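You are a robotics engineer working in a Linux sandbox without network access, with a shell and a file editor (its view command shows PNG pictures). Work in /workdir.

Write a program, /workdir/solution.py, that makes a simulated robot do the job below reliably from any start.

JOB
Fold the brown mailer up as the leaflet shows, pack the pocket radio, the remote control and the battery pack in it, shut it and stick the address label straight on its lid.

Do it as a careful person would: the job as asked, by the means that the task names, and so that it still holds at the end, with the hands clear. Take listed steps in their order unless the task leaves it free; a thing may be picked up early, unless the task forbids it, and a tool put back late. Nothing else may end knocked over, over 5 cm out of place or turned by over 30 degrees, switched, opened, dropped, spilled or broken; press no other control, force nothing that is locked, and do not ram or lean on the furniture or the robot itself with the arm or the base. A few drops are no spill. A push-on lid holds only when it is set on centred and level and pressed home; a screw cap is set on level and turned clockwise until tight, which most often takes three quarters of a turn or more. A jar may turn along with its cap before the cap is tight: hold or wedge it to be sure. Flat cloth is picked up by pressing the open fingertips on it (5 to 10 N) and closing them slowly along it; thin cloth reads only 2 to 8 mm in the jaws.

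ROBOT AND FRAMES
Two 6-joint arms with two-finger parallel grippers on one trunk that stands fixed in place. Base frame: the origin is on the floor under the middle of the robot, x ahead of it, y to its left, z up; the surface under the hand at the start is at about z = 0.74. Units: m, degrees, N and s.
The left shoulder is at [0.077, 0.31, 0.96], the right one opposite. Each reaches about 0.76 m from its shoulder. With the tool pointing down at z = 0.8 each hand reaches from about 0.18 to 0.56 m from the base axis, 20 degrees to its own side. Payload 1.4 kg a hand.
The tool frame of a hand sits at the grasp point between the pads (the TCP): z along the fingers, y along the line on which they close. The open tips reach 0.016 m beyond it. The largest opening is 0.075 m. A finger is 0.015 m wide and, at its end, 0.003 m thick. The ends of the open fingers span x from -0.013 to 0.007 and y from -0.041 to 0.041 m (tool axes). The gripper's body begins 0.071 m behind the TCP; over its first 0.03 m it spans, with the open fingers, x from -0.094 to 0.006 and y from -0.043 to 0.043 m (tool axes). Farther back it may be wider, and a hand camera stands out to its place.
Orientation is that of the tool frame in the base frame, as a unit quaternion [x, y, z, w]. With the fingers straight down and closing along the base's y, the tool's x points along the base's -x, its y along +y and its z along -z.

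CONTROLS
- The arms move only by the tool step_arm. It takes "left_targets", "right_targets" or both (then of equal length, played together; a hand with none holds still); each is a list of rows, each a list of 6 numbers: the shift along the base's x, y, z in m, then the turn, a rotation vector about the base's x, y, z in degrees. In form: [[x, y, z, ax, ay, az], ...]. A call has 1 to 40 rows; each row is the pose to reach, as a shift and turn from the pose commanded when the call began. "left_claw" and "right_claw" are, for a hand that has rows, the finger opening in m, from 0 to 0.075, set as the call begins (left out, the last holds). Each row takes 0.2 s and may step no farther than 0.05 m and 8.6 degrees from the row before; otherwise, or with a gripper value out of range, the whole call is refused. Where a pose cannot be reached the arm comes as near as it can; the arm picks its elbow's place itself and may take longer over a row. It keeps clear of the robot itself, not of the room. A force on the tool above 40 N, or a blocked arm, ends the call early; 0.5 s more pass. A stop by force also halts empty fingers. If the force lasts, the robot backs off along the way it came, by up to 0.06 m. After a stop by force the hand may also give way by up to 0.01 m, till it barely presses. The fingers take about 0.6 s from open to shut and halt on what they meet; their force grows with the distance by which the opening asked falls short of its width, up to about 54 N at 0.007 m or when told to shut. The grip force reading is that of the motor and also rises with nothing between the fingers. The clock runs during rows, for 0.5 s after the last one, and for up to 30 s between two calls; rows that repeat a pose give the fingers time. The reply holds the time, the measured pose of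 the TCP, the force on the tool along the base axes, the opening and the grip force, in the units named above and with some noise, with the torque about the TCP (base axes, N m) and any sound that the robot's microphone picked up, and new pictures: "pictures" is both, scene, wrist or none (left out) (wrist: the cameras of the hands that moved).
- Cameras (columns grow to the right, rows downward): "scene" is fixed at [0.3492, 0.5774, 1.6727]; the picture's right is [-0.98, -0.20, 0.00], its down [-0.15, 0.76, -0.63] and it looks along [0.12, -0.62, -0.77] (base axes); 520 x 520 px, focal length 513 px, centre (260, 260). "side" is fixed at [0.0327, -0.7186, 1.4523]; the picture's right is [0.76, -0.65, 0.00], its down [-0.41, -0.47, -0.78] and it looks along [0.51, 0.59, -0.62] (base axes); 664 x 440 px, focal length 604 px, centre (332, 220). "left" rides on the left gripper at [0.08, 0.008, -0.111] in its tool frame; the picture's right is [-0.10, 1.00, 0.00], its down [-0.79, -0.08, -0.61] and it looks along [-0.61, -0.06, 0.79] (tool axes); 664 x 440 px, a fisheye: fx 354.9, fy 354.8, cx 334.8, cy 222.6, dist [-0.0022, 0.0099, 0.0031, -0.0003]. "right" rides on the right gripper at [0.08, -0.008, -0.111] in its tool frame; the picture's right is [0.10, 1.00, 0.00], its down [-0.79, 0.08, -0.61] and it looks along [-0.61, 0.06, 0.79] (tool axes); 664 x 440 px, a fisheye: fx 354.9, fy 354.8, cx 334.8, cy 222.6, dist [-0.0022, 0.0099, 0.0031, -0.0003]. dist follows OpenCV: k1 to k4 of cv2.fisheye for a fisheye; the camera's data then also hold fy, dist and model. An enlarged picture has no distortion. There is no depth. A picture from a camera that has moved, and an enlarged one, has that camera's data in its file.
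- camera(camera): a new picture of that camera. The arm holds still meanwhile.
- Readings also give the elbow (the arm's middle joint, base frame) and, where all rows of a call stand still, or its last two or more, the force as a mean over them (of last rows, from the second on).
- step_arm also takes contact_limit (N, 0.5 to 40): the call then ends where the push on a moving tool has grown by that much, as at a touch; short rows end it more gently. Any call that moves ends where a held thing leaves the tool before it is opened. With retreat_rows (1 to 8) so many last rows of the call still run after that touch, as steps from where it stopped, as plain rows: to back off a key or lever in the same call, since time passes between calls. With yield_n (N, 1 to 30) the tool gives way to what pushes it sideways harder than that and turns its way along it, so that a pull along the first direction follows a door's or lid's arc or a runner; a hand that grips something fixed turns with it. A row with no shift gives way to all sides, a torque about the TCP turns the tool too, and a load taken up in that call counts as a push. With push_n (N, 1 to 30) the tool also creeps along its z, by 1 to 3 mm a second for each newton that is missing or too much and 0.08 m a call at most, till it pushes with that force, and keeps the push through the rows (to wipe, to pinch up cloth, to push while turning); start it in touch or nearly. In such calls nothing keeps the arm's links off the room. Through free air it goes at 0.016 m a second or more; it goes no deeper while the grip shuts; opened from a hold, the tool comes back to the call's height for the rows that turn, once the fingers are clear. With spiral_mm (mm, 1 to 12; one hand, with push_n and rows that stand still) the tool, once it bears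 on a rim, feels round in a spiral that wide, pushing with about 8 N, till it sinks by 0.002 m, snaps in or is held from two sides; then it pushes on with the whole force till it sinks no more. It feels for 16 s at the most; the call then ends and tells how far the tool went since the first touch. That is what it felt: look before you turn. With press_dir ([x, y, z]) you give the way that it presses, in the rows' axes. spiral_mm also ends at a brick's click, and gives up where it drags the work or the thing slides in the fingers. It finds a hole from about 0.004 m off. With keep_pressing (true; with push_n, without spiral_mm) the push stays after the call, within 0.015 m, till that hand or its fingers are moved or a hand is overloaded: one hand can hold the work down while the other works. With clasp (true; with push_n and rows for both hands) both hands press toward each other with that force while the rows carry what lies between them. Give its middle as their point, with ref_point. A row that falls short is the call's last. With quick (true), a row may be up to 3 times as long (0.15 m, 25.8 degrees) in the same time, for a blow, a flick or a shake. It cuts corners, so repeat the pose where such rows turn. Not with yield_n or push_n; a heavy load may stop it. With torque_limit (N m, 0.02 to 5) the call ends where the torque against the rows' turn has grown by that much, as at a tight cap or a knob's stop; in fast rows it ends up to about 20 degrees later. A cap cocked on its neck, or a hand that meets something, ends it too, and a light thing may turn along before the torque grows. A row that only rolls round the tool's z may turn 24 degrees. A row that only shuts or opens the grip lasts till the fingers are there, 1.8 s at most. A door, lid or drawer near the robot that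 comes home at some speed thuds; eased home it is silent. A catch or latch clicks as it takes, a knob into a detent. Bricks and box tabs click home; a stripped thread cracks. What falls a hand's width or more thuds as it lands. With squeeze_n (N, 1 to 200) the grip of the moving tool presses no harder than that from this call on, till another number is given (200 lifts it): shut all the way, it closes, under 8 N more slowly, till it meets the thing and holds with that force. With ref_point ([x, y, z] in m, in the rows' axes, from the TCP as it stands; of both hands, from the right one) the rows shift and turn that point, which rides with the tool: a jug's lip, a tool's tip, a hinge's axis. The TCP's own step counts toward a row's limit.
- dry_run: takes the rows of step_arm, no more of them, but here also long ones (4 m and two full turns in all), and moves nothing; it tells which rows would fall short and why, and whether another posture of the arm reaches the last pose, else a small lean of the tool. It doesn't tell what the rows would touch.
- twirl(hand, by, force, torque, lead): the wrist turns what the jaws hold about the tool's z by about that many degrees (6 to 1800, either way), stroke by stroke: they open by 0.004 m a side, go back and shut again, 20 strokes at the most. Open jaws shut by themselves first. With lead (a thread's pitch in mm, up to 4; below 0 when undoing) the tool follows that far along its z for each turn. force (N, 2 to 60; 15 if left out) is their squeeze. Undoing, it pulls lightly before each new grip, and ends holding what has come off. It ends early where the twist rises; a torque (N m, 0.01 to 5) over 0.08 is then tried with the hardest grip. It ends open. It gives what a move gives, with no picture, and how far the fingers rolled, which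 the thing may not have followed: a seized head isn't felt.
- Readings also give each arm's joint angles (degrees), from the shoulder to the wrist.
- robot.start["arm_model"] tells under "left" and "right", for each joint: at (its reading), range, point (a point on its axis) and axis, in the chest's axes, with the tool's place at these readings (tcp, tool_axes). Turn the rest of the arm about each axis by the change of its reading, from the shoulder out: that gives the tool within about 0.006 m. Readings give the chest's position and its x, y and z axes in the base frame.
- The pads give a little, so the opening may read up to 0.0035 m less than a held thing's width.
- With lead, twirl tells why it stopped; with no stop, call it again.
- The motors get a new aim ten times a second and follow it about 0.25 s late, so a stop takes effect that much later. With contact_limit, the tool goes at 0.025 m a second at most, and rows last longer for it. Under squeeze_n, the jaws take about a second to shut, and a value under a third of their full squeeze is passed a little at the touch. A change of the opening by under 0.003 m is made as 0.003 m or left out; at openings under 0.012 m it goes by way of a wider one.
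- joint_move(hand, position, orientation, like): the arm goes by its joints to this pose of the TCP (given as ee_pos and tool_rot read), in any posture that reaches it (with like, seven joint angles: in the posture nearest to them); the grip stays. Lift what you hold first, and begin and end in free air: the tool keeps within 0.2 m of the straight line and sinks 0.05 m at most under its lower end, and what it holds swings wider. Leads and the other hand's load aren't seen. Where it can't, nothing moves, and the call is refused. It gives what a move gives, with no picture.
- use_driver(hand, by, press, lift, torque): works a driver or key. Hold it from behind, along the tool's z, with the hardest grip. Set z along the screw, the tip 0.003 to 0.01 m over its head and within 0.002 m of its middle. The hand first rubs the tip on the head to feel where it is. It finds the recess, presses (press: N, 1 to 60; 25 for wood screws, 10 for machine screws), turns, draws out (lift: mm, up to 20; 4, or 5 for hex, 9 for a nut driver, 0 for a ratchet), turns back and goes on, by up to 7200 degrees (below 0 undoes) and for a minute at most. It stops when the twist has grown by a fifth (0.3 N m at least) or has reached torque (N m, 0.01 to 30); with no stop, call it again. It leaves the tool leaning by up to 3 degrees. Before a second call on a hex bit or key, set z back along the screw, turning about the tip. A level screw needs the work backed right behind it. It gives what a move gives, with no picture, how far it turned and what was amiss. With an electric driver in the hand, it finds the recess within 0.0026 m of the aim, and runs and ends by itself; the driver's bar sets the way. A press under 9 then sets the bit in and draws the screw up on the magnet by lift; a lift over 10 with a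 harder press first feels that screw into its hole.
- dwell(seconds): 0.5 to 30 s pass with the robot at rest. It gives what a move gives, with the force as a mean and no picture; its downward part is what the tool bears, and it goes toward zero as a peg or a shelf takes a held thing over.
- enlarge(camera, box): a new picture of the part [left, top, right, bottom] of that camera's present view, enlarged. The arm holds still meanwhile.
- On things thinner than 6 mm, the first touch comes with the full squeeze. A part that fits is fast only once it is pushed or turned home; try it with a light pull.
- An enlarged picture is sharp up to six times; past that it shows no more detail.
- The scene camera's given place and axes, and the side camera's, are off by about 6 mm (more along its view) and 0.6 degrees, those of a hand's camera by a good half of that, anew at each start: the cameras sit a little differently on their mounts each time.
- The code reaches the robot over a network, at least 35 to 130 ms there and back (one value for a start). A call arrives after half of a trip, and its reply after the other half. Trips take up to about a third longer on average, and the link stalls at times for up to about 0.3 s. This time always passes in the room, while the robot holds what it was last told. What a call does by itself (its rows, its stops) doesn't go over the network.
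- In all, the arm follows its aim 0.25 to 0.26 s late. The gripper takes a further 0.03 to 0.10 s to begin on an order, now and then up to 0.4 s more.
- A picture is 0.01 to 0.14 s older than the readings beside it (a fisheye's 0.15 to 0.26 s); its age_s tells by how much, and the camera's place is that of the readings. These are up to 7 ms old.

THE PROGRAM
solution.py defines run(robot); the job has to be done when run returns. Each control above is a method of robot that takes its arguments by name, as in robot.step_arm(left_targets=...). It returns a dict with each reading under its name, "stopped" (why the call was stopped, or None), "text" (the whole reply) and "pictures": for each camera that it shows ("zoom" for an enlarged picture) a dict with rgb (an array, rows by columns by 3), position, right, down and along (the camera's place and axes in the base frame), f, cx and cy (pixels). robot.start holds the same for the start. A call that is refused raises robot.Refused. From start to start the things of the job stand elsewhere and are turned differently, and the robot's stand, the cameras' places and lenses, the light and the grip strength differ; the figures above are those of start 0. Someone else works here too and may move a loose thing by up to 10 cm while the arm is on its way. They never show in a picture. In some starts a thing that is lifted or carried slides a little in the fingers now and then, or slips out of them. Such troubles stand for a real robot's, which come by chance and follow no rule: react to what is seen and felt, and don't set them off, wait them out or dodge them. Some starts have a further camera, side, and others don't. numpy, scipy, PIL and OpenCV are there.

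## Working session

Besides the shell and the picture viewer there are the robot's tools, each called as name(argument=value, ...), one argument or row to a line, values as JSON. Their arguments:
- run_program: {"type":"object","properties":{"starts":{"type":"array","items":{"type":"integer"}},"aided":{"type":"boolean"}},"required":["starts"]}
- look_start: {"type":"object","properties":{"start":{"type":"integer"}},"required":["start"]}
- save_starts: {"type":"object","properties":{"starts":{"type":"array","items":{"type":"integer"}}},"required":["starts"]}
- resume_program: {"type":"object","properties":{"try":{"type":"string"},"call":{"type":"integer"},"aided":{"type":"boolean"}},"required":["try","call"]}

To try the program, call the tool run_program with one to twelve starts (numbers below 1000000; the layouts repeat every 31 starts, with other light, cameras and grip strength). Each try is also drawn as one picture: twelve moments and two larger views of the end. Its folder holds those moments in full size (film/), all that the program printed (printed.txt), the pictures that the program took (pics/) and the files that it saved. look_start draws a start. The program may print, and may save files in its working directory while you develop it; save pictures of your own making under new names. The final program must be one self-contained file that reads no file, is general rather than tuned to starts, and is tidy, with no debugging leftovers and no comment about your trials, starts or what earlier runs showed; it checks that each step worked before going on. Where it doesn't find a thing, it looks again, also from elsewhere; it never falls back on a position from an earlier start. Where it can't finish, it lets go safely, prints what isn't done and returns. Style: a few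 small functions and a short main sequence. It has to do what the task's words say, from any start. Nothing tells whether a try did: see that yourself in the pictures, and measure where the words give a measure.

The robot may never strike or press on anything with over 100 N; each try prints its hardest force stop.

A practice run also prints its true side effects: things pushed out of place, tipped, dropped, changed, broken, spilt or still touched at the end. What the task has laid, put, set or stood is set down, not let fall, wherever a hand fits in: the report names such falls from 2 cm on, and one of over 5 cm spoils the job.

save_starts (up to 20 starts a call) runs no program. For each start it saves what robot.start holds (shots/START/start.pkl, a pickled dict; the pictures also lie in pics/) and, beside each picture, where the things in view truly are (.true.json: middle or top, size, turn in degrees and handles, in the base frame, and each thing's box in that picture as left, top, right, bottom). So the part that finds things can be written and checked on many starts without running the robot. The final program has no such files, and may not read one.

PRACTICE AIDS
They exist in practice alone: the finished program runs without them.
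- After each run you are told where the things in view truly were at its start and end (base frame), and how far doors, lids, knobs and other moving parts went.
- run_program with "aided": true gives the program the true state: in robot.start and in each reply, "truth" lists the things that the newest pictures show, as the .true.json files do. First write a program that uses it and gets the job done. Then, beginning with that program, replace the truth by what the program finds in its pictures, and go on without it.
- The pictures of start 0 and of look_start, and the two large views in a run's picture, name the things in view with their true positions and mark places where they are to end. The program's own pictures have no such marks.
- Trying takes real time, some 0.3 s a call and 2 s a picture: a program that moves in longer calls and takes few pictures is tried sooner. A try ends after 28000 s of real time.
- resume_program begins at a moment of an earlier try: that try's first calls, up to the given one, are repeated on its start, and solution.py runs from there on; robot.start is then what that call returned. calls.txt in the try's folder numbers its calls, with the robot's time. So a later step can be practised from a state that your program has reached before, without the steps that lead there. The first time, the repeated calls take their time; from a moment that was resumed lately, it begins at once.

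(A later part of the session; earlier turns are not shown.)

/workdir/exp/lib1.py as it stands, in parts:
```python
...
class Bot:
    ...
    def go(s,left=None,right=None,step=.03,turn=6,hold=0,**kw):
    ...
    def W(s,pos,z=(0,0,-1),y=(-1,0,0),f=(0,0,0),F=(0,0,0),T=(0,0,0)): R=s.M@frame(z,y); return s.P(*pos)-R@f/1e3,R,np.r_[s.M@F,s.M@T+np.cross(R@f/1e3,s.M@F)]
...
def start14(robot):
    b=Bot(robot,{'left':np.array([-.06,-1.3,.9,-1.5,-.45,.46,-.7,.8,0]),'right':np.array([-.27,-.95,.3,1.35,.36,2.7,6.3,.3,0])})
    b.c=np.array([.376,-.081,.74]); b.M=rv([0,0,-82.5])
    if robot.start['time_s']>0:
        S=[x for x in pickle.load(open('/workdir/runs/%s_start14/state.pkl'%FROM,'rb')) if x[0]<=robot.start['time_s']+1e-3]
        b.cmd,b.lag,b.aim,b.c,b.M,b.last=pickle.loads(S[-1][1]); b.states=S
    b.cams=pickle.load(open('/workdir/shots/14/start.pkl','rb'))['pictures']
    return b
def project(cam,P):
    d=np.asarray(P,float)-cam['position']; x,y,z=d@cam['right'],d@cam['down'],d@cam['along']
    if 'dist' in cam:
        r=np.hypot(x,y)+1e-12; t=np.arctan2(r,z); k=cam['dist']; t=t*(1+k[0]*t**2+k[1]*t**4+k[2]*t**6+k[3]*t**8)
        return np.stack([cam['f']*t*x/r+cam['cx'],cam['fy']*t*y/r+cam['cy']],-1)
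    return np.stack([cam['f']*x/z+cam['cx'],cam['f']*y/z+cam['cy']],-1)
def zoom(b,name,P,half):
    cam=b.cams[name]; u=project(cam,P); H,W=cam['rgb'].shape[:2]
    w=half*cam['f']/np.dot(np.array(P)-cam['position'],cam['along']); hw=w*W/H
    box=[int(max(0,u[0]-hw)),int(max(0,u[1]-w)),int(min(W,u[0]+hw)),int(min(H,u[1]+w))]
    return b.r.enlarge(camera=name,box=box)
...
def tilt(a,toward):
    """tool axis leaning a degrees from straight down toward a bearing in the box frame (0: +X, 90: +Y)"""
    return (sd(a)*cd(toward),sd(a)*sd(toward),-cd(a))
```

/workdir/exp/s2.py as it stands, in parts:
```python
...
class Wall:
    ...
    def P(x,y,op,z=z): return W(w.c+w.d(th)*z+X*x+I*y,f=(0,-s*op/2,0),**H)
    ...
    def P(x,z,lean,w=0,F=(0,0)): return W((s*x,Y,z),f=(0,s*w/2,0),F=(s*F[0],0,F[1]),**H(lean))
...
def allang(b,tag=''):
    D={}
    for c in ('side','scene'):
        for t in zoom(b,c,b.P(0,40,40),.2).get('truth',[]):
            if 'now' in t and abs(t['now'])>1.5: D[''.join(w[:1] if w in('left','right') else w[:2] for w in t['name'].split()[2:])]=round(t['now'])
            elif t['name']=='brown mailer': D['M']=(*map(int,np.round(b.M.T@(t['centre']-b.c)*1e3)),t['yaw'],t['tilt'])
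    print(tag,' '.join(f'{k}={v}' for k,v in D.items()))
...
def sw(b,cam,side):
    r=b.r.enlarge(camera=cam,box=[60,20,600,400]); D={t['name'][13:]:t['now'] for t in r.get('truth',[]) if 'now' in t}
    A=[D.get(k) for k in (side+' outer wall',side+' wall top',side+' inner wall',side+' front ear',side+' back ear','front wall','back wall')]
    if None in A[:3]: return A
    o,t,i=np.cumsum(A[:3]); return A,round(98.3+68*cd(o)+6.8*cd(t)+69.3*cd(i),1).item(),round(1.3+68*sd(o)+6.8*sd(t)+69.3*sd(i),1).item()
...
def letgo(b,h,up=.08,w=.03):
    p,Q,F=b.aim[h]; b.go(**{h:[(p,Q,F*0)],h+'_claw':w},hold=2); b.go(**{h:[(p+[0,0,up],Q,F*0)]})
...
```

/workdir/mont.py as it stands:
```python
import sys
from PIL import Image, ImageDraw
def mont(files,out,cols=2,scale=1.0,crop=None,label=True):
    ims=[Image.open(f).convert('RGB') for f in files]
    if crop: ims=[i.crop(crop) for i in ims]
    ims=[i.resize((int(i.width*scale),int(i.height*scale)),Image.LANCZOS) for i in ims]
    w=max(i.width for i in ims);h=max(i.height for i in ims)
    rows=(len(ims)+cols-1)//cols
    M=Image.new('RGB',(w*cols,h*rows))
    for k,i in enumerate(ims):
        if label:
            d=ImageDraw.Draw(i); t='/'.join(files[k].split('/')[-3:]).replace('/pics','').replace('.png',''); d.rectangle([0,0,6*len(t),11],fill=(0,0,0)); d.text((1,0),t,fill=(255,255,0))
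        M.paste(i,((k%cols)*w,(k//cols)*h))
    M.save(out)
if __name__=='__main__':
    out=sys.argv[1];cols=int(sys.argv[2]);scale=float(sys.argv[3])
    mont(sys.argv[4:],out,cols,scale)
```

View /workdir/runs/060_start14/pics/252_zoom.png

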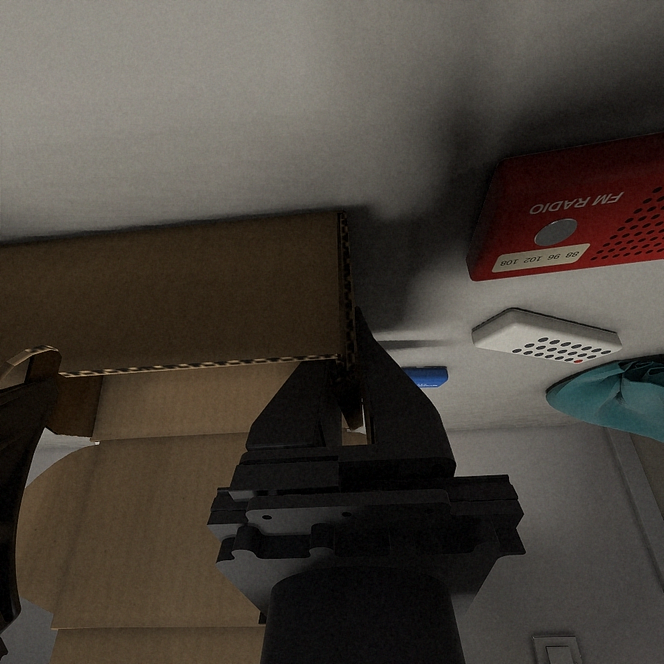

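```bash
cd /workdir && cat rect.py | head -40; ls runs/042_start14/pics runs/037_start14/pics runs/006_start14/pics runs/007_start14/pics | tr '\n' ' '; cat exp/model.py; cat coll.py | head -70
```

```text
import sys,json; sys.path.insert(0,'exp')
from lib0 import *
def load(f):
    c={k:(np.array(v) if isinstance(v,list) else v) for k,v in json.load(open(f.replace('.png','.json'))).items()}
    c['rgb']=cv2.imread(f)[...,::-1].copy(); return c
if __name__=='__main__':
    cam=load('runs/003_start0/pics/006_zoom.png')
    # slot/crease landmarks give the homography
    c=np.array([.453,-.14,.7425]); M=rv([0,0,-129])
    S=2.4
    X,Y=np.meshgrid(np.arange(-260,260,1/S),np.arange(310,-140,-1/S))
    u=project(cam,c+np.stack([X,Y,0*X],-1)/1000@M.T).astype('float32')
    im=cv2.remap(cam['rgb'],u[...,0]-.5,u[...,1]-.5,cv2.INTER_CUBIC)
    cv2.imwrite('v/r0.png',im[...,::-1])
runs/006_start14/pics: 000_left.json 000_left.png 000_right.json 000_right.png 000_scene.json 000_scene.png 000_side.json 000_side.png 002_left.json 002_left.png 004_left.json 004_left.png 005_left.json 005_left.png 007_left.json 007_left.png 008_left.json 008_left.png 010_left.json 010_left.png 011_left.json 011_left.png 012_left.json 012_left.png 014_left.json 014_left.png 015_left.json 015_left.png 017_left.json 017_left.png 018_left.json 018_left.png 020_left.json 020_left.png 021_left.json 021_left.png 023_left.json 023_left.png 024_left.json 024_left.png 025_left.json 025_left.png 027_left.json 027_left.png 028_left.json 028_left.png 030_left.json 030_left.png 031_left.json 031_left.png 033_left.json 033_left.png 034_left.json 034_left.png 035_left.json 035_left.png 037_left.json 037_left.png 038_left.json 038_left.png 041_right.json 041_right.png 042_right.json 042_right.png 044_right.json 044_right.png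 045_right.json 045_right.png 047_right.json 047_right.png 048_right.json 048_right.png 050_right.json 050_right.png 051_right.json 051_right.png 052_right.json 052_right.png 054_right.json 054_right.png 055_right.json 055_right.png 057_right.json 057_right.png 058_right.json 058_right.png 059_right.json 059_right.png 061_right.json 061_right.png 062_right.json 062_right.png 064_right.json 064_right.png 065_right.json 065_right.png 066_right.json 066_right.png 068_right.json 068_right.png 069_right.json 069_right.png 070_right.json 070_right.png 072_right.json 072_right.png 073_right.json 073_right.png 074_right.json 074_right.png 075_right.json 075_right.png  runs/007_start14/pics: 000_left.json 000_left.png 000_right.json 000_right.png 000_scene.json 000_scene.png 000_side.json 000_side.png 007_zoom.json 007_zoom.png 013_zoom.json 013_zoom.png 015_zoom.json 015_zoom.png 017_zoom.json 017_zoom.png 019_zoom.json 019_zoom.png 022_zoom.json 022_zoom.png 024_zoom.json 024_zoom.png 026_zoom.json 026_zoom.png  runs/037_start14/pics: 107_zoom.json 107_zoom.png 108_zoom.json 108_zoom.png 110_zoom.json 110_zoom.png 112_zoom.json 112_zoom.png 114_zoom.json 114_zoom.png 117_zoom.json 117_zoom.png 119_zoom.json 119_zoom.png 121_zoom.json 121_zoom.png 123_zoom.json 123_zoom.png 127_zoom.json 127_zoom.png 128_zoom.json 128_zoom.png  runs/042_start14/pics: 131_zoom.json 131_zoom.png 135_zoom.json 135_zoom.png 137_zoom.json 137_zoom.png 139_zoom.json 139_zoom.png 141_zoom.json 141_zoom.png 143_zoom.json 143_zoom.png 146_zoom.json 146_zoom.png 148_zoom.json 148_zoom.png 150_zoom.json 150_zoom.png 152_zoom.json 152_zoom.png 155_zoom.json 155_zoom.png 157_zoom.json 157_zoom.png 159_zoom.json 159_zoom.png 161_zoom.json 161_zoom.png 163_zoom.json 163_zoom.png 166_zoom.json 166_zoom.png 168_zoom.json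 168_zoom.png def _mirror(P): return [(-x,y) for x,y in P[::-1]]
_ear=[(95,57),(142,57.5),(145,60),(145,104),(120,119),(95,120)]
_right={
 'fear':('front',(95,0),(0,-1),[(x,-y) for x,y in _ear[::-1]]),
 'bear':('back',(95,0),(0,-1),_ear),
 'outer':('base',(98.3,0),(0,-1),[(98.3,-55),(166.3,-55),(166.3,55),(98.3,55)]),
 'top':('outer',(166.3,0),(0,-1),[(166.3,-51.5),(173.1,-51.5),(173.1,51.5),(166.3,51.5)]),
 'inner':('top',(173.1,0),(0,-1),[(173.1,-51.5),(240,-48.5),(240,48.5),(173.1,51.5)]),
 'wing':('lid',(87.3,0),(0,-1),[(87.3,125),(104,128.5),(120,138),(135,151.5),(147,168),(147,199),(87.3,219.5)])}
PANELS={
 'base':(None,(0,0),(1,0),[(-98.3,-54),(98.3,-54),(98.3,54),(-98.3,54)]),
 'front':('base',(0,-54),(-1,0),[(-95,-121.5),(-10,-121.5),(-7,-114.5),(0,-111.5),(7,-114.5),(10,-121.5),(95,-121.5),(95,-54),(-95,-54)]),
 'back':('base',(0,54),(1,0),[(-95,54),(95,54),(95,122.2),(-95,122.2)]),
 'lid':('back',(0,122.2),(1,0),[(-87.3,122.2),(87.3,122.2),(87.3,227.4),(-87.3,227.4)]),
 'flap':('lid',(0,227.4),(1,0),[(-83,227.4),(83,227.4),(83,271),(80.5,280),(74,286.5),(65,289),(-65,289),(-74,286.5),(-80.5,280),(-83,271)])}
for _n,(_p,(_x,_y),(_a,_b),_P) in _right.items():
    PANELS[_n+'R']=(_p if _p in PANELS else _p+'R',(_x,_y),(_a,_b),_P)
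    PANELS[_n+'L']=(_p if _p in PANELS else _p+'L',(-_x,_y),(_a,-_b),_mirror(_P))
def panel_frames(ang):
    F={}
    for n,(par,pt,ax,_) in PANELS.items():
        R=rv(np.array([*ax,0])*ang.get(n,0)); c=np.array([*pt,0])/1000
        P,t=F[par] if par else (np.eye(3),np.zeros(3))
        F[n]=(P@R,t+P@(c-R@c))
    return F
def flat_outline(step=5):
    pts=[];nrm=[]
    polys=[np.array(v[3],np.float32) for v in PANELS.values()]
    for P in polys:
        for a,b in zip(P,np.roll(P,-1,0)):
            L=np.linalg.norm(b-a); t=(b-a)/L; n=np.array([t[1],-t[0]]); k=max(1,int(L/step))
            for i in range(k):
                p=a+(b-a)*(i+.5)/k
                if all(cv2.pointPolygonTest(Q,tuple(map(float,p+n*d)),False)<0 for Q in polys for d in (2,7)): pts.append([*p,1.3]); nrm.append([*n,0])
    return np.array(pts)/1000,np.array(nrm)
def brownness(rgb):
    f=cv2.GaussianBlur(rgb.astype(np.float32),(0,0),1.)
    return (f[...,0]-f[...,2])/(f.sum(-1)+30),f.mean(-1)
def sample(im,u):
    return cv2.remap(im,(u[...,0]-.5).astype(np.float32),(u[...,1]-.5).astype(np.float32),cv2.INTER_LINEAR,borderMode=cv2.BORDER_REPLICATE)
def fit_flat(cam,M,c,sig=(.08,.08,.08,.02,.02,.02),ranges=(40,25,15,8,5,3,3),piv=None):
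    from scipy.optimize import least_squares
    P,N=flat_outline(); B,V=brownness(cam['rgb']); H,W=B.shape
    P=P@M.T+c; N=N@M.T; piv=c if piv is None else piv
    mv=lambda x,Q:(Q-piv)@Rot.from_rotvec(x[:3]).as_matrix().T+piv+x[3:]
    x=np.zeros(6)
    for k in ranges:
        u=project(cam,mv(x,P)); n=project(cam,mv(x,P+N*.001))-u
        t=project(cam,mv(x,P+np.cross(N,M[:,2])*.001))-u; t/=np.linalg.norm(t,axis=1)[:,None]
        n-=t*(n*t).sum(1)[:,None]; n/=np.linalg.norm(n,axis=1)[:,None]
        s=np.arange(-k-3,k+3.1,.5); U=u[:,None]+s[None,:,None]*n[:,None]
        b=sample(B,U); v=sample(V,U)
        g=b[:,:-12]-b[:,12:]; g2=b[:,4:-8]-b[:,8:-4]
        dark=np.minimum(v[:,:-12],v[:,12:])<.45*np.median(v)
        sc=np.where(dark|(g<.04),0,g+g2); j=np.argmax(sc*(1-.3*np.abs(s[6:-6])/k),1); d=s[6:-6][j]
        e=u+d[:,None]*n
        ok=(sc[np.arange(len(j)),j]>.06)&(e[:,0]>3)&(e[:,0]<W-3)&(e[:,1]>3)&(e[:,1]<H-3)
        f=lambda x:np.r_[((project(cam,mv(x,P[ok]))-e[ok])*n[ok]).sum(1),x/sig*.5]
        x=least_squares(f,x,loss='cauchy',f_scale=max(.7,k/5),x_scale=sig).x
    res=f(x)[:-6]
    return x,mv(x,P),ok,res
"""design aid: clearance between gripper and card, in the box frame (mm)"""
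import numpy as np, cv2
from scipy.spatial import cKDTree
exec(open('/workdir/exp/lib1.py').read()); exec(open('/workdir/exp/model.py').read())
def boxpts(lo,hi,d=5):
    g=[np.linspace(a,b,max(2,int((b-a)/d)+1)) for a,b in zip(lo,hi)]; P=np.stack(np.meshgrid(*g),-1).reshape(-1,3)
    return P[((P<=np.array(lo)+1e-6)|(P>=np.array(hi)-1e-6)).any(1)]
def grip(w,h='right'):
    F=[]
    for s in (-1,1):
        P=[]
        for z in np.arange(16,-58,-3.):
            x0=np.interp(-z,[-16,0,20,35,45,50,60],[-6,-24,-43,-58,-75,-93,-93]); t=np.interp(-z,[-16,10,55],[2.5,5,22])
            P+=[(x,s*(w/2+y),z-16) for x in np.linspace(x0,5.5,max(2,int((5.5-x0)/4))) for y in (0,t)]
        F.append(np.array(P))
    B=boxpts((-97,-48,-101),(6,48,-76)); a=np.radians(np.arange(0,360,15))
    C=np.array([(-44.4+30*np.cos(t),30*np.sin(t),z) for t in a for z in np.arange(-215,-100,8)])
    cy=-8 if h=='right' else 8; K=boxpts((66,cy-13,-150),(94,cy+13,-122)); R=np.array([(x,cy,-136) for x in range(-18,70,5)])
    return F[0],F[1],np.r_[B,C,K,R]
_PP={}
for n,(_,_,_,P) in PANELS.items():
    P=np.array(P,np.float32); lo,hi=P.min(0),P.max(0); G=np.stack(np.meshgrid(np.arange(lo[0],hi[0],3),np.arange(lo[1],hi[1],3)),-1).reshape(-1,2)
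    G=G[[cv2.pointPolygonTest(P,(float(x),float(y)),False)>=0 for x,y in G]]
    E=np.concatenate([np.linspace(a,b,int(np.linalg.norm(b-a)/2)+2) for a,b in zip(P,np.roll(P,-1,0))]); G=np.r_[G,E]; _PP[n]=np.c_[G,np.zeros(len(G))]
def card(ang):
    F=panel_frames(ang); return {n:_PP[n]@R.T+t*1e3+[0,0,1.3] for n,(R,t) in F.items()}
def place(G,tip,R): return G@R.T+tip
def clear(T,G):
    """T: dict of trees; G points -> {panel: distance}"""
    return {n:round(float(t.query(G,distance_upper_bound=60)[0].min()),0) for n,t in T.items()}
def trees(ang,skip=()): return {n:cKDTree(p) for n,p in card(ang).items() if n not in skip}
def near(T,G,k=3):
    d=clear(T,G); d['table']=round(float(G[:,2].min()),0); return ' '.join('%s:%.0f'%(n,v) for n,v in sorted(d.items(),key=lambda x:x[1])[:k])
def draw(ang,Gs,fn='v/a.png',views=((0,0),(90,0),(0,90),(35,25))):
    C=card(ang); out=[]
    for az,el in views:
        R=rv([el-90,0,0])@rv([0,0,-az]); im=np.full((420,520,3),255,np.uint8)
        for P,col in [(p,(60+hash(n)%90,120+hash(n)%60,190)) for n,p in C.items()]+[(g,((40,40,40),(200,60,60),(60,160,60))[i%3]) for i,g in enumerate(Gs)]:
            u=(P-[0,30,90])@R.T*.8; u=np.c_[260+u[:,0],210-u[:,1]].astype(int); ok=(u>=0).all(1)&(u[:,0]<520)&(u[:,1]<420); im[u[ok,1],u[ok,0]]=col
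        out.append(im)
    cv2.imwrite(fn,np.vstack([np.hstack(out[:2]),np.hstack(out[2:])]))
def reach(h,tip,R,c,yaw):
    M=rv([0,0,yaw]); Q=M@R; return margin(h,np.array([*c,.74])+M@tip/1e3-Q@TIP,Q)
```

View /workdir/v/r0.png

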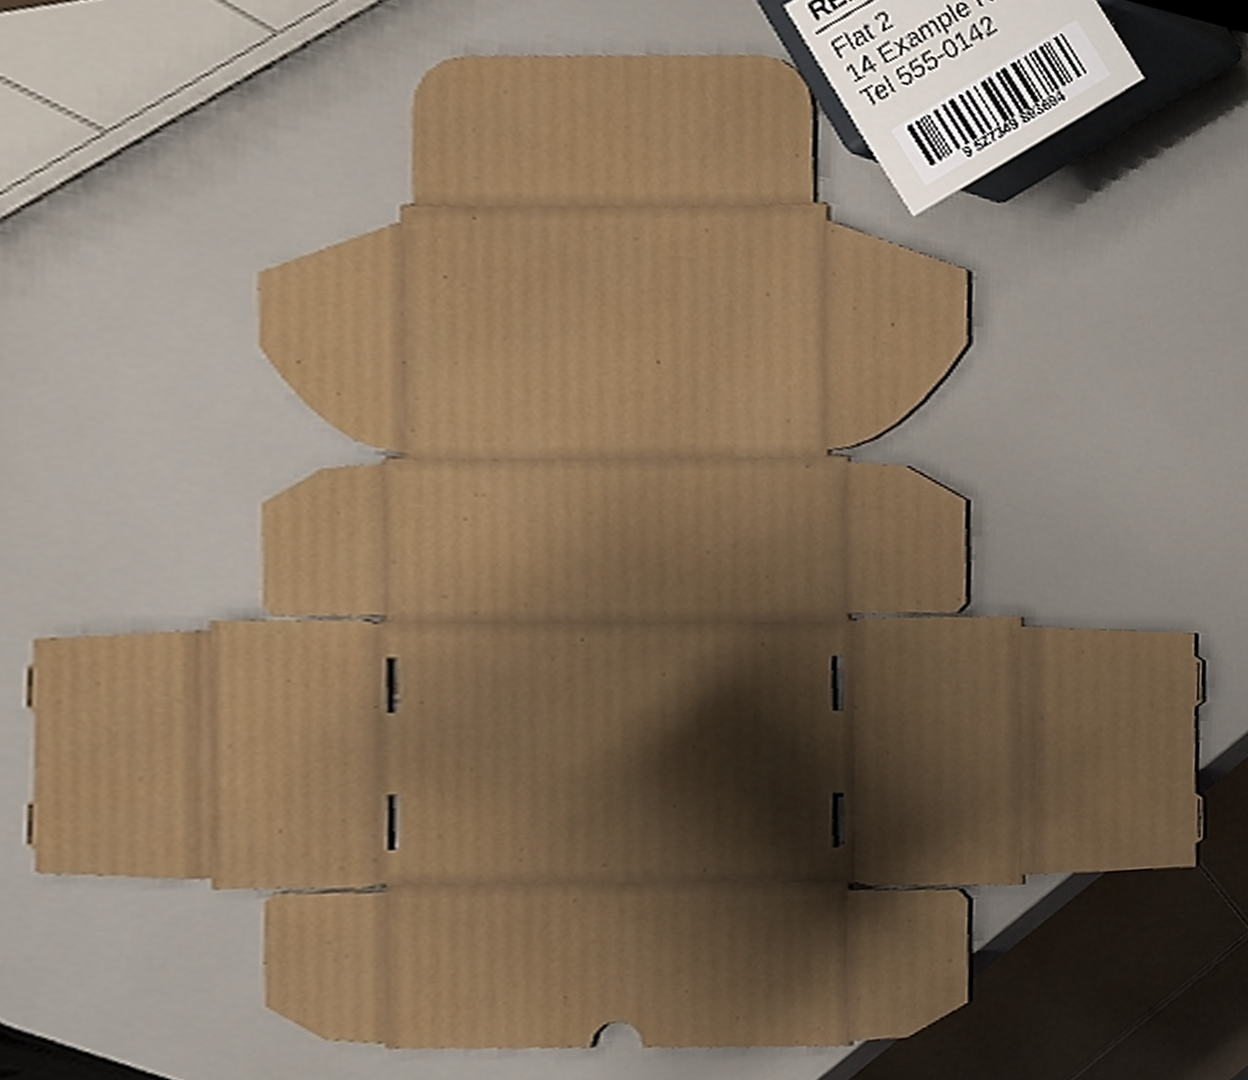

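```bash
cd /workdir && cat > exp/e23.py <<'E'
FROM='060'
def hz(b,h,P,px=60):
    r=b.r.camera(camera=h); u=project(r['pictures'][h],b.P(*P)); print(u)
    return b.r.enlarge(camera=h,box=[int(u[0]-px*1.5),int(u[1]-px),int(u[0]+px*1.5),int(u[1]+px)])
def run(robot):
    b=start14(robot); W=b.W
    letgo(b,'right',.0,.02); p,Q,F=b.aim['right']; b.go(right=[(p-Q[:,2]*.06,Q,F)]); allang(b)
    b.go(right=[W((60,-30,170),z=tilt(20,150),y=(-1,0,0))]); b.go(right=[W((10,-20,100),z=tilt(30,170),y=(0,-1,0))],right_claw=.075)
    b.r.camera(camera='right'); b.r.enlarge(camera='right',box=[230,60,430,200]); zoom(b,'side',b.P(-92,0,3),.06); print(sw(b,'left','left'))
E
./mk e23 213
```

```text
dry ok 11 calls
```

resume_program(
  try="runs/060_start14",
  call=213,
  aided=true,
)

```text
start 14: the program ran to its end; ended at 285 s after 11 calls; force stops 0; side effects: ml box lid is still touched; ml box left side is still touched; ml box left inner is still touched; picture: runs/061_start14/film.png
truly, at the start (base frame, m): brown mailer middle [0.376, -0.081, 0.741], turned -82.0 degrees; pocket radio middle [0.334, 0.216, 0.748], turned -82.0 degrees; brown mailer inside top [0.38, -0.08, 0.743], turned -82.0 degrees; remote control middle [0.462, 0.275, 0.748], turned -116.0 degrees; battery pack middle [0.545, 0.192, 0.748], turned -96.0 degrees; address label middle [0.449, -0.428, 0.815], turned -71.0 degrees; brown mailer front wall middle [0.289, -0.093, 0.741], turned to 0.0 degrees (shut 90.0, open 0.0); brown mailer right front ear middle [0.306, -0.21, 0.741], turned to -0.0 degrees (shut 90.0, open 0.0); brown mailer right outer wall middle [0.393, -0.212, 0.741], turned to -0.0 degrees (shut 90.0, open 0.0); brown mailer left front ear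 middle [0.274, 0.025, 0.741], turned to -0.0 degrees (shut 90.0, open 0.0); brown mailer right wall top middle [0.398, -0.249, 0.741], turned to 0.0 degrees (shut 90.0, open 0.0); brown mailer back wall middle [0.463, -0.069, 0.741], turned to -0.0 degrees (shut 90.0, open 0.0); brown mailer left outer wall middle [0.358, 0.05, 0.741], turned to -0.0 degrees (shut 90.0, open 0.0); brown mailer right back ear middle [0.477, -0.187, 0.741], turned to 0.0 degrees (shut 90.0, open 0.0); brown mailer right inner wall middle [0.403, -0.286, 0.741], turned to 0.0 degrees (shut 90.0, open 0.0); brown mailer left wall top middle [0.353, 0.087, 0.741], turned to 0.0 degrees (shut 90.0, open 0.0)
truly, at the end (base frame, m): brown mailer middle [0.394, 0.026, 0.744], turned -86.0 degrees; pocket radio middle [0.336, 0.222, 0.748], turned -84.0 degrees; brown mailer inside top [0.398, 0.026, 0.746], turned -86.0 degrees; remote control middle [0.462, 0.275, 0.748], turned -116.0 degrees; battery pack middle [0.545, 0.192, 0.748], turned -96.0 degrees; address label middle [0.449, -0.428, 0.815], turned -71.0 degrees; brown mailer left front ear middle [0.352, 0.119, 0.777], turned to 89.7 degrees (shut 90.0, open 0.0); brown mailer left inner wall middle [0.388, 0.119, 0.779], turned to 114.6 degrees (shut 90.0, open 0.0); brown mailer left outer wall middle [0.388, 0.125, 0.776], turned to 90.1 degrees (shut 90.0, open 0.0); brown mailer left wall top middle [0.388, 0.123, 0.811], turned to 65.3 degrees (shut 90.0, open 0.0); brown mailer left back ear middle [0.423, 0.124, 0.777], turned to 89.7 degrees (shut 90.0, open 0.0); brown mailer lid middle [0.469, 0.034, 0.863], turned to -3.2 degrees (shut 90.0, open 0.0); brown mailer tuck flap middle [0.487, 0.038, 0.944], turned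 to -1.2 degrees (shut 90.0, open 0.0); brown mailer right lid wing middle [0.476, -0.078, 0.866], turned to 0.2 degrees (shut 90.0, open 0.0); brown mailer front wall middle [0.334, 0.023, 0.778], turned to 81.0 degrees (shut 90.0, open 0.0); brown mailer back wall middle [0.453, 0.03, 0.778], turned to 81.1 degrees (shut 90.0, open 0.0)
truly, parts that move: brown mailer front wall turns from 90 (shut) to 0 (open) degrees: 0 at the start, 0 to 81 on the way, 81 at the end; brown mailer right front ear turns from 90 (shut) to 0 (open) degrees: -0 at the start, -0 to 85.1 on the way, 72.5 at the end; brown mailer right outer wall turns from 90 (shut) to 0 (open) degrees: -0 at the start, -0 to 44.2 on the way, 36.1 at the end; brown mailer left front ear turns from 90 (shut) to 0 (open) degrees: -0 at the start, -0 to 93.8 on the way, 89.7 at the end; brown mailer right wall top turns from 90 (shut) to 0 (open) degrees: 0 at the start, 0 to 1.3 on the way, 1.1 at the end; brown mailer back wall turns from 90 (shut) to 0 (open) degrees: -0 at the start, -0 to 83.8 on the way, 81.1 at the end; brown mailer left outer wall turns from 90 (shut) to 0 (open) degrees: -0 at the start, -0 to 90.6 on the way, 90.1 at the end; brown mailer right back ear turns from 90 (shut) to 0 (open) degrees: 0 at the start, 0 to 89.4 on the way, 83.6 at the end
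 M=(0, -1, 2, -88.0, 0) lfrea=90 linwa=116 louwa=90 lwato=64 rfrea=72 lbaea=90 rouwa=36 rbaea=84
  ! right hand out of reach, approached as far as the arm can row 15 (row 15: the arm would meet the other arm; short by 0.007 m and 7.0 degrees)
([90.1, 65.3, 114.6, 89.7, 89.7, 81.0, 81.1], 92.0, 2.8)
```

```bash
cd /workdir && ls runs/061_start14/pics; python3 mont.py v/a.png 2 1 $(ls runs/061_start14/pics/*.png | tail -4)
```

```text
256_zoom.json
256_zoom.png
260_zoom.json
260_zoom.png
261_zoom.json
261_zoom.png
264_right.json
264_right.png
265_zoom.json
265_zoom.png
266_zoom.json
266_zoom.png
267_zoom.json
267_zoom.png
```

View /workdir/v/a.png

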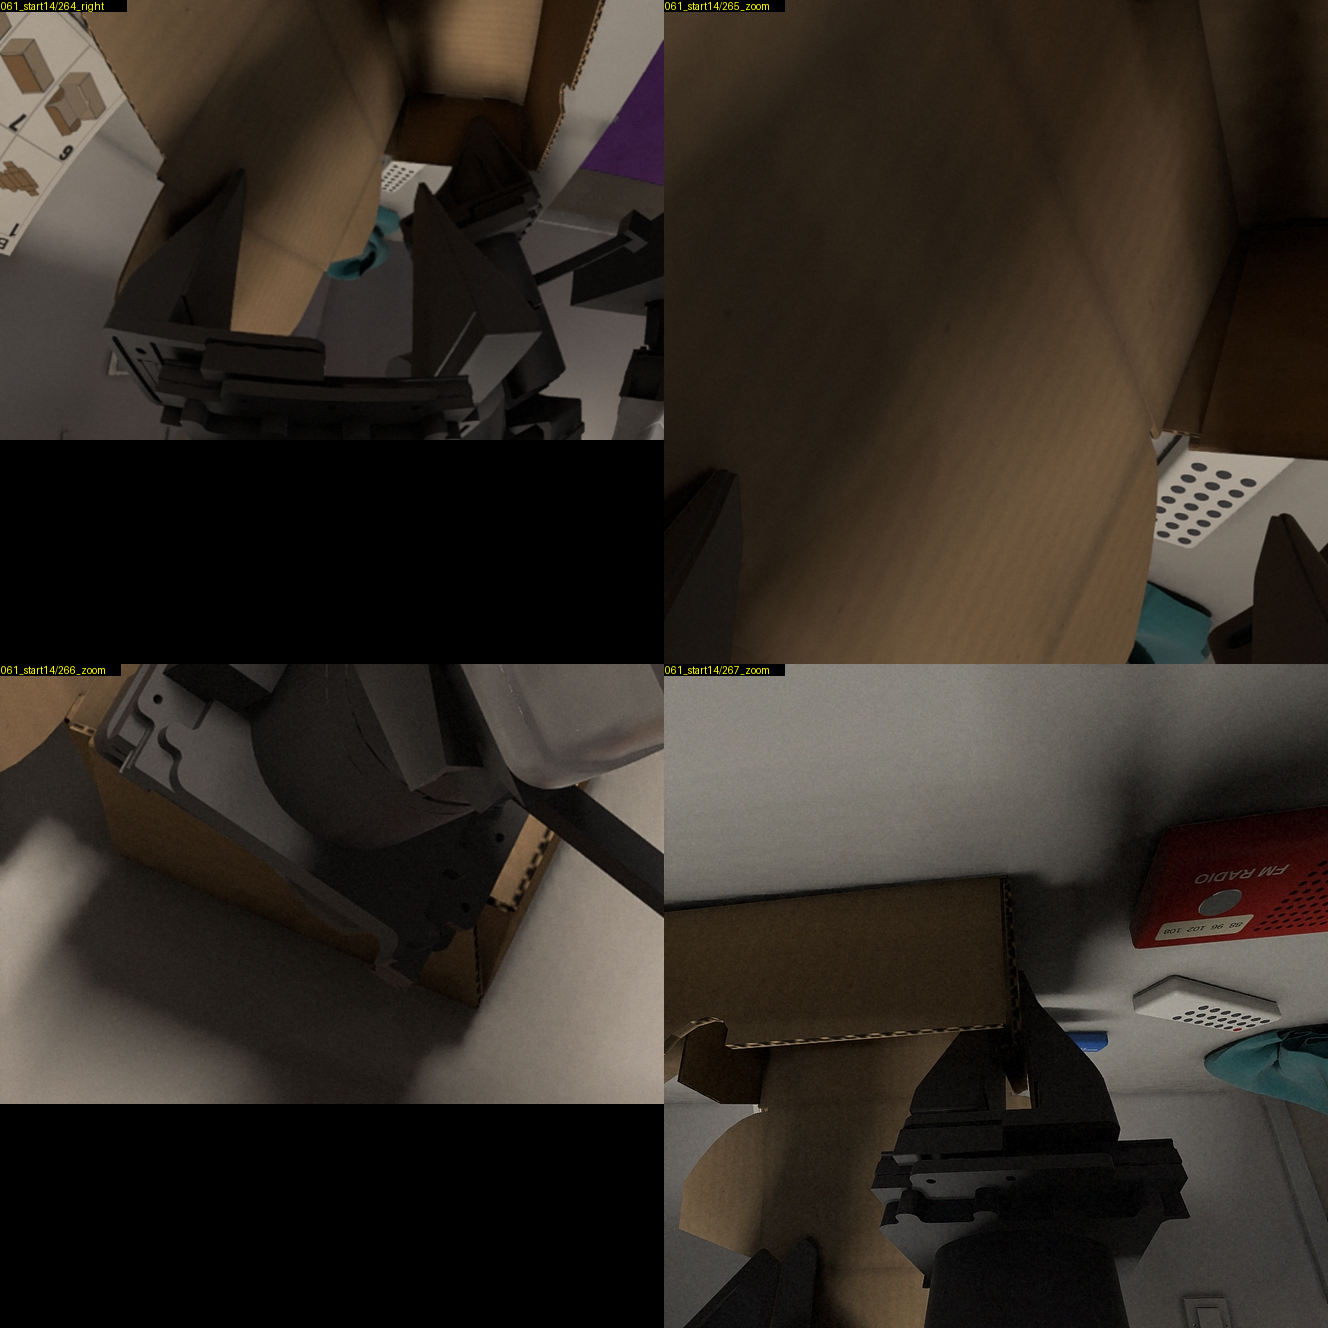

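```bash
cd /workdir && tail -3 runs/061_start14/calls.txt; cat > exp/e23.py <<'E'
FROM='061'
def run(robot):
    b=start14(robot); W=b.W
    b.r.enlarge(camera='right',box=[395,50,535,140]); b.r.enlarge(camera='right',box=[450,70,530,125])
    b.go(right=[W((-10,-20,95),z=tilt(30,170),y=(0,-1,0))]); b.r.camera(camera='right')
E
./mk e23 224
```

```text
222 284.4 s enlarge
223 284.5 s enlarge
224 284.5 s enlarge
dry ok 4 calls
```

resume_program(
  try="runs/061_start14",
  call=224,
  aided=true,
)

```text
start 14: the program ran to its end; ended at 286 s after 4 calls; force stops 0; side effects: ml box lid is still touched; ml box left side is still touched; ml box left inner is still touched; picture: runs/062_start14/film.png
truly, at the start (base frame, m): brown mailer middle [0.376, -0.081, 0.741], turned -82.0 degrees; pocket radio middle [0.334, 0.216, 0.748], turned -82.0 degrees; brown mailer inside top [0.38, -0.08, 0.743], turned -82.0 degrees; remote control middle [0.462, 0.275, 0.748], turned -116.0 degrees; battery pack middle [0.545, 0.192, 0.748], turned -96.0 degrees; address label middle [0.449, -0.428, 0.815], turned -71.0 degrees; brown mailer front wall middle [0.289, -0.093, 0.741], turned to 0.0 degrees (shut 90.0, open 0.0); brown mailer right front ear middle [0.306, -0.21, 0.741], turned to -0.0 degrees (shut 90.0, open 0.0); brown mailer right outer wall middle [0.393, -0.212, 0.741], turned to -0.0 degrees (shut 90.0, open 0.0); brown mailer left front ear middle [0.274, 0.025, 0.741], turned to -0.0 degrees (shut 90.0, open 0.0); brown mailer right wall top middle [0.398, -0.249, 0.741], turned to 0.0 degrees (shut 90.0, open 0.0); brown mailer back wall middle [0.463, -0.069, 0.741], turned to -0.0 degrees (shut 90.0, open 0.0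); brown mailer left outer wall middle [0.358, 0.05, 0.741], turned to -0.0 degrees (shut 90.0, open 0.0); brown mailer right back ear middle [0.477, -0.187, 0.741], turned to 0.0 degrees (shut 90.0, open 0.0); brown mailer right inner wall middle [0.403, -0.286, 0.741], turned to 0.0 degrees (shut 90.0, open 0.0); brown mailer left wall top middle [0.353, 0.087, 0.741], turned to 0.0 degrees (shut 90.0, open 0.0)
truly, at the end (base frame, m): brown mailer middle [0.394, 0.026, 0.745], turned -86.0 degrees; pocket radio middle [0.336, 0.222, 0.748], turned -84.0 degrees; brown mailer inside top [0.398, 0.026, 0.746], turned -86.0 degrees; remote control middle [0.462, 0.275, 0.748], turned -116.0 degrees; battery pack middle [0.545, 0.192, 0.748], turned -96.0 degrees; address label middle [0.449, -0.428, 0.815], turned -71.0 degrees; brown mailer left front ear middle [0.352, 0.12, 0.777], turned to 89.6 degrees (shut 90.0, open 0.0); brown mailer left inner wall middle [0.388, 0.119, 0.779], turned to 114.5 degrees (shut 90.0, open 0.0); brown mailer left outer wall middle [0.388, 0.125, 0.776], turned to 90.1 degrees (shut 90.0, open 0.0); brown mailer left wall top middle [0.388, 0.123, 0.811], turned to 65.4 degrees (shut 90.0, open 0.0); brown mailer left back ear middle [0.423, 0.124, 0.777], turned to 89.6 degrees (shut 90.0, open 0.0); brown mailer lid middle [0.469, 0.034, 0.863], turned to -3.4 degrees (shut 90.0, open 0.0); brown mailer tuck flap middle [0.487, 0.038, 0.944], turned to -1.2 degrees (shut 90.0, open 0.0); brown mailer right lid wing middle [0.476, -0.078, 0.866], turned to 0.2 degrees (shut 90.0, open 0.0); brown mailer front wall middle [0.335, 0.023, 0.778], turned to 81.0 degrees (shut 90.0, open 0.0); brown mailer back wall middle [0.453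, 0.031, 0.778], turned to 81.1 degrees (shut 90.0, open 0.0)
truly, parts that move: brown mailer front wall turns from 90 (shut) to 0 (open) degrees: 0 at the start, 0 to 81 on the way, 81 at the end; brown mailer right front ear turns from 90 (shut) to 0 (open) degrees: -0 at the start, -0 to 84.5 on the way, 72.5 at the end; brown mailer right outer wall turns from 90 (shut) to 0 (open) degrees: -0 at the start, -0 to 44 on the way, 36.1 at the end; brown mailer left front ear turns from 90 (shut) to 0 (open) degrees: -0 at the start, -0 to 89.8 on the way, 89.6 at the end; brown mailer right wall top turns from 90 (shut) to 0 (open) degrees: 0 at the start, 0 to 1.3 on the way, 1.1 at the end; brown mailer back wall turns from 90 (shut) to 0 (open) degrees: -0 at the start, -0 to 83.8 on the way, 81.1 at the end; brown mailer left outer wall turns from 90 (shut) to 0 (open) degrees: -0 at the start, -0 to 90.2 on the way, 90.1 at the end; brown mailer right back ear turns from 90 (shut) to 0 (open) degrees: 0 at the start, 0 to 89.1 on the way, 83.6 at the end
  ! right hand out of reach, approached as far as the arm can row 1 (row 1: the arm would meet the other arm; short by 0.017 m and 1.0 degrees)
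```

```bash
cd /workdir && ls runs/062_start14/pics; python3 -c "
import cv2,glob,numpy as np
F=sorted(glob.glob('runs/062_start14/pics/*zoom.png'))[-2:]
im=np.hstack([cv2.imread(f) for f in F]); im=(255*(im/255.)**.5).astype('uint8'); cv2.imwrite('v/a.png',im[::-1,::-1])"
```

```text
269_zoom.json
269_zoom.png
270_zoom.json
270_zoom.png
271_zoom.json
271_zoom.png
273_right.json
273_right.png
```

View /workdir/v/a.png

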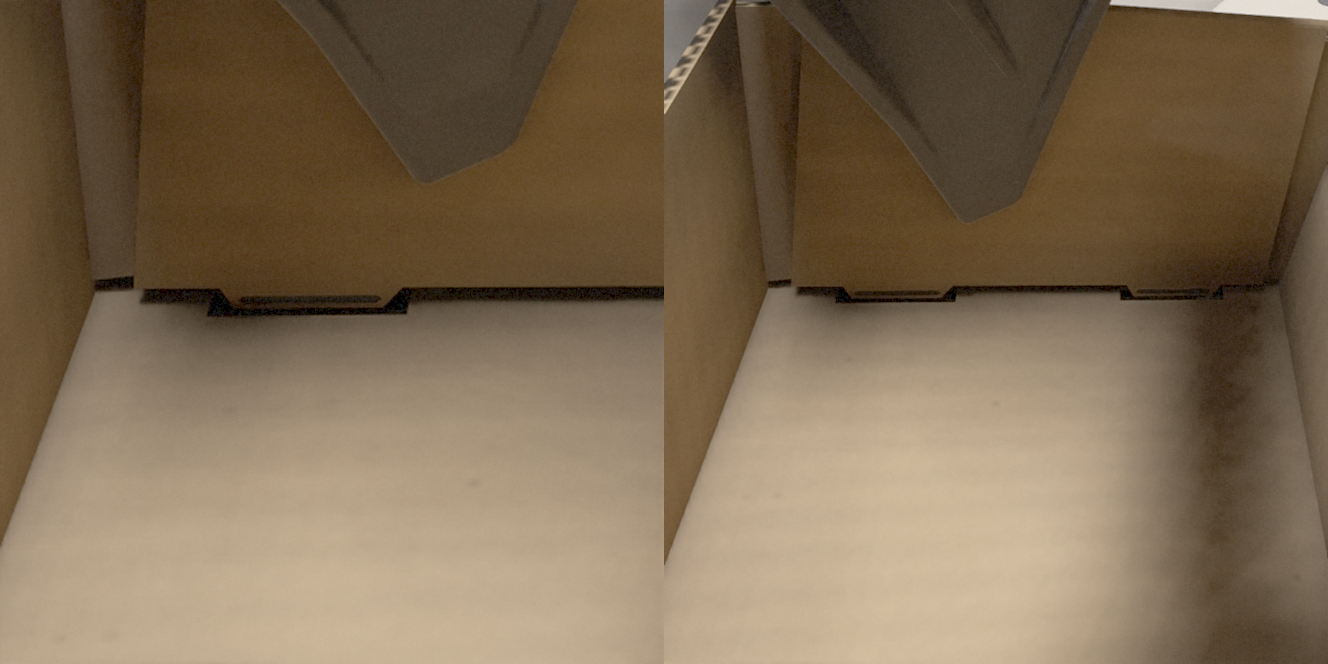

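```bash
cd /workdir; cat exp/e11.py exp/e19.py exp/e20.py exp/e21.py; cat runs/044_start14/printed.txt
```

```text
FROM='026'
def allang(b,tag=''):
    D={}
    for c in ('side','scene'):
        for t in zoom(b,c,b.P(0,40,40),.2).get('truth',[]):
            if 'now' in t and abs(t['now'])>1.5: D[''.join(w[:1] if w in('left','right') else w[:2] for w in t['name'].split()[2:])]=round(t['now'])
            elif t['name']=='brown mailer': D['M']=(*map(int,np.round(b.M.T@(t['centre']-b.c)*1e3)),t['yaw'],t['tilt'])
    print(tag,' '.join(f'{k}={v}' for k,v in D.items()))
def run(robot):
    b=start14(robot); W=b.W; b.locate(); h='right'; o='left'; X=60
    w=Wall(b,h,(X,-54),(0,-1),67.5,-20,1); w.rise(17); b.locate()
    r0=w.r
    b.go(right=[W(w.c+r0*w.d(t),F=(0,0,-5),T=w.ax*.25,**w.H(t-90+4)) for t in (80,85,90)],hold=15); allang(b,'held')
    b.go(right=[W(w.c+r0*w.d(t),**w.H(-15)) for t in (80,70,60,50)]); p,Q,F=b.aim[h]
    b.go(right=[(p,Q,F)],right_claw=.05,hold=1); b.go(right=[(p+[0,0,.04],Q,F)]); b.locate(); allang(b,'rest')
    w.pitch=-30; w.rise(44); b.locate(); allang(b)
    if b.last['right_opening']<.001: return
    t=tip(b,h); X=t[0]; r=min(45,t[2]/sd(75))
    def P(be,Fd=0,Fy=0):
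        al=75+.29*be; hp=np.array([X,54-108*cd(be),1.3+108*sd(be)]); F=np.array([0,Fy,-Fd])
        return W(hp+r*w.d(al),F=F,T=np.cross(-r*w.d(al)/1e3,F),**w.H(al-90))
    b.go(right=[P(10),P(20)],step=.01)
    b.M=rv([0,0,-103]); b.c=np.array([.37,-.1,.74])-b.M[:,1]*.054; b.go(right=[P(20)],step=.01,hold=1); allang(b,'drag')
    hold(b,o,(-50,130),16,z=tilt(42,0),y=(0,1,0))
    Fd=lambda be:np.interp(be,[20,75,125,145],[0,12,12,10]); Fy=lambda be:np.interp(be,[20,45,75,90,120,145],[2,7,6,4,0,-1])
    b.go(right=[P(be,Fd(be),Fy(be)) for be in range(25,91,5)],hold=1); print(np.round(tip(b,h))); allang(b,'90')
    p,Q,F=b.aim[o]; b.go(left=[(p,Q,F*0),(p+[0,0,.04],Q,F*0),(b.P(-190,130,190),Q,F*0)])
    b.go(right=[P(be,Fd(be),Fy(be)) for be in range(95,121,5)],hold=1); print(np.round(tip(b,h))); allang(b,'120')
    b.go(right=[P(be,Fd(be),Fy(be)) for be in range(125,146,5)],hold=10); print(np.round(tip(b,h)),b.last['right_ft_force']); allang(b,'145')
    b.go(right=[P(be,Fd(be)*(be-80)/65) for be in range(140,79,-5)]+[P(be) for be in range(75,-1,-5)],hold=1); allang(b,'back')
FROM='044'
def run(robot):
    b=start14(robot); W=b.W; b.locate(); h='right'; o='left'; X=60
    w=Wall(b,h,(X,-54),(0,-1),67.5,-30,1)
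    t=tip(b,h); X=t[0]; r=t[2]/sd(75); ex=0; Y=54
    al=lambda be:np.interp(be,[0,10,50,90,145],[82,86,102,106,114])
    def P(be,k=1,dn=None):
        hp=np.array([X,Y,1.3])+106*w.d(be); Ft=np.interp(be,[0,50,90,145],[1,3,5.5,6.5])+ex; Fa=np.interp(be,[5,20,50,145],[0,6,9,9])
        F=k*(-Fa*w.d(be)-Ft*w.n(be)) if dn is None else np.array([0,0,-dn*k])
        return W(hp+r*w.d(al(be)),F=F,T=np.cross(-r*w.d(al(be))/1e3,F),**w.H(al(be)-90))
    def beta():
        p,R=b.pose(h); z=b.M.T@R[:,2]; a=np.degrees(np.arctan2(-z[2],z[1])); q=tip(b,h)-r*w.d(a)-[0,Y,1.3]
        return np.degrees(np.arctan2(q[2],-q[1])),np.hypot(q[1],q[2]),a
    b.go(right=[P(6,0)],step=.01)
    b.M=rv([0,0,-97]); b.c=np.array([.375,-.075,.74])-b.M[:,1]*.054; b.go(right=[P(6,0)],step=.01,hold=1)
    hold(b,o,(-50,155),18,z=tilt(42,8),y=(0,1,0)); y0=tip(b,o)[1]; t0=6
    for be in (20,35,50,65,80,95,105,112):
        b.go(right=[P(x) for x in np.linspace(t0,be,4)[1:]]); t0=be; Y=54+tip(b,o)[1]-y0; m,rad,a=beta(); ex=np.clip(ex+.4*(be-m),-4,8); print(be,round(m),round(ex,1),end='; ')
    b.go(right=[P(112)],hold=15); allang(b,'top'); ex=0
    b.go(right=[P(be,max(0,(be-50)/70)) for be in range(105,44,-5)]); unhold(b,o,.05)
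    b.go(left=[W((-150,140,110),z=tilt(42,8),y=(0,1,0)),W((-220,40,130),z=tilt(42,8),y=(0,1,0))]); b.c+=[.04,0,0]
    b.go(right=[P(be,0) for be in range(40,-1,-5)]); b.M=rv([0,0,-92]); b.c=np.array([.385,-.075,.74]); b.go(right=[W(w.c+r*w.d(80),F=(0,0,-5),**w.H(-10))],step=.01,hold=1); allang(b,'back'); b.locate()
    w=Wall(b,h,(tip(b,h)[0],-54),(0,-1),67.5,-30,1)
    hold(b,o,(-55,28),18,z=tilt(42,0),y=(0,1,0))
    w.push(80,pitch=-35); allang(b); b.locate(); print(b.c,b.M[:2,0])
FROM='056'
def run(robot):
    b=start14(robot); W=b.W
    grab_front(b,'right',X=50,th=80,to=82,r=30); unhold(b,'left',.09); G=holder(b,'right',50)
    b.go(left=[W((-220,40,140),z=tilt(40,10),y=(0,1,0)),W((-220,40,140),z=tilt(45,10),y=(-1,0,0))]); b.go(right=[G(82,0)])
    b.M=rv([0,0,-90]); b.c=np.array([.385,-.075,.74]); b.go(right=[G(82,0)],step=.01); b.go(right=[G(82,10)],hold=1); b.locate(); print(b.c,tip(b,'right')); G=holder(b,'right',tip(b,'right')[0])
    back_ear(b,'left',49,z=32)
    b.go(left=[W((-150,-20,140),z=tilt(35,20),y=(-1,0,0))])
    ear_push(b,'left',-1,82,-20,156)
    b.go(left=[W((-200,-20,130),z=tilt(35,20),y=(-1,0,0))]); b.locate(); G=holder(b,'right',tip(b,'right')[0])
    outer_up(b,'left',G); allang(b); b.locate()
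FROM='057'
def run(robot):
    b=start14(robot); W=b.W
    b.go(right=[holder(b,'right',tip(b,'right')[0])(82,0)]); letgo(b,'right'); b.go(right=[W((200,-20,150),z=tilt(30,180),y=(0,-1,0))],left=[W((-150,-40,190),z=tilt(30,0),y=(0,1,0))]); b.locate()
    grab_front(b,'left',X=40,th=79,to=82,r=30); G=holder(b,'left',-40); b.go(left=[G(82,0)])
    b.M=rv([0,0,-88]); b.c=np.array([.385,.02,.74]); b.go(left=[G(82,0)],step=.015); b.go(left=[G(82,10)],hold=1); b.locate(); print(b.c,tip(b,'left')); G=holder(b,'left',tip(b,'left')[0])
    b.go(right=[W((220,40,140),z=tilt(45,170),y=(-1,0,0))])
    back_ear(b,'right',47,z=32,top=150)
    b.go(right=[W((150,-20,140),z=tilt(35,160),y=(-1,0,0))])
    ear_push(b,'right',-1,82,-16,150)
    b.go(right=[W((200,-20,130),z=tilt(35,160),y=(-1,0,0))]); b.locate(); G=holder(b,'left',tip(b,'left')[0])
    outer_up(b,'right',G); b.go(left=[G(82,10)]); allang(b); b.locate()
    E=ear_holder(b,'right'); b.go(right=[E(45,out=130,X=101),E(45,out=50,X=101),E(45,X=101)],right_claw=.03); b.go(right=[E(45,X=99)],right_claw=0,squeeze_n=200,hold=3); print(b.last['right_opening'],tip(b,'right'))
    b.go(right=[E(t,(t-45)/4) for t in range(50,91,5)],hold=2); print(tip(b,'right')); allang(b)
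rise 0.0087 [ 59. -83.  44.] frwa=45 bawa=1
   0.0022 [ 57. -65.  56.] frwa=72
held M=(-2, 2, 1, -83.0, 0) frwa=92
rest M=(0, 0, 2, -83.0, 0) frwa=50
rise 0.0025 [ 59. -72.  19.] frwa=72
   0.002 [ 61. -69.  24.] frwa=74 bawa=2 louwa=1 lbaea=1
 M=(0, 0, 5, -82.0, 2) frwa=74
drag M=(-2, 4, 36, -102.0, 11) frwa=68 bawa=3
hold [-50.  127.5   3.7] [ 1.  1. 13.]
[ 77.  15. 119.]
90 M=(10, 37, 67, -95.0, 43) bawa=19 frwa=68 lliwi=2 li=24
[69. 96. 96.]
120 M=(8, 137, 54, -103.0, 28) frwa=87 bawa=12
[ 60. 117.  76.] [-8.1, 3.7, 2.5]
145 M=(-3, 156, 40, -103.0, 24) frwa=102 rouwa=-2 bawa=12
back M=(-1, -2, 5, -102.0, 4) frwa=70 bawa=5
```

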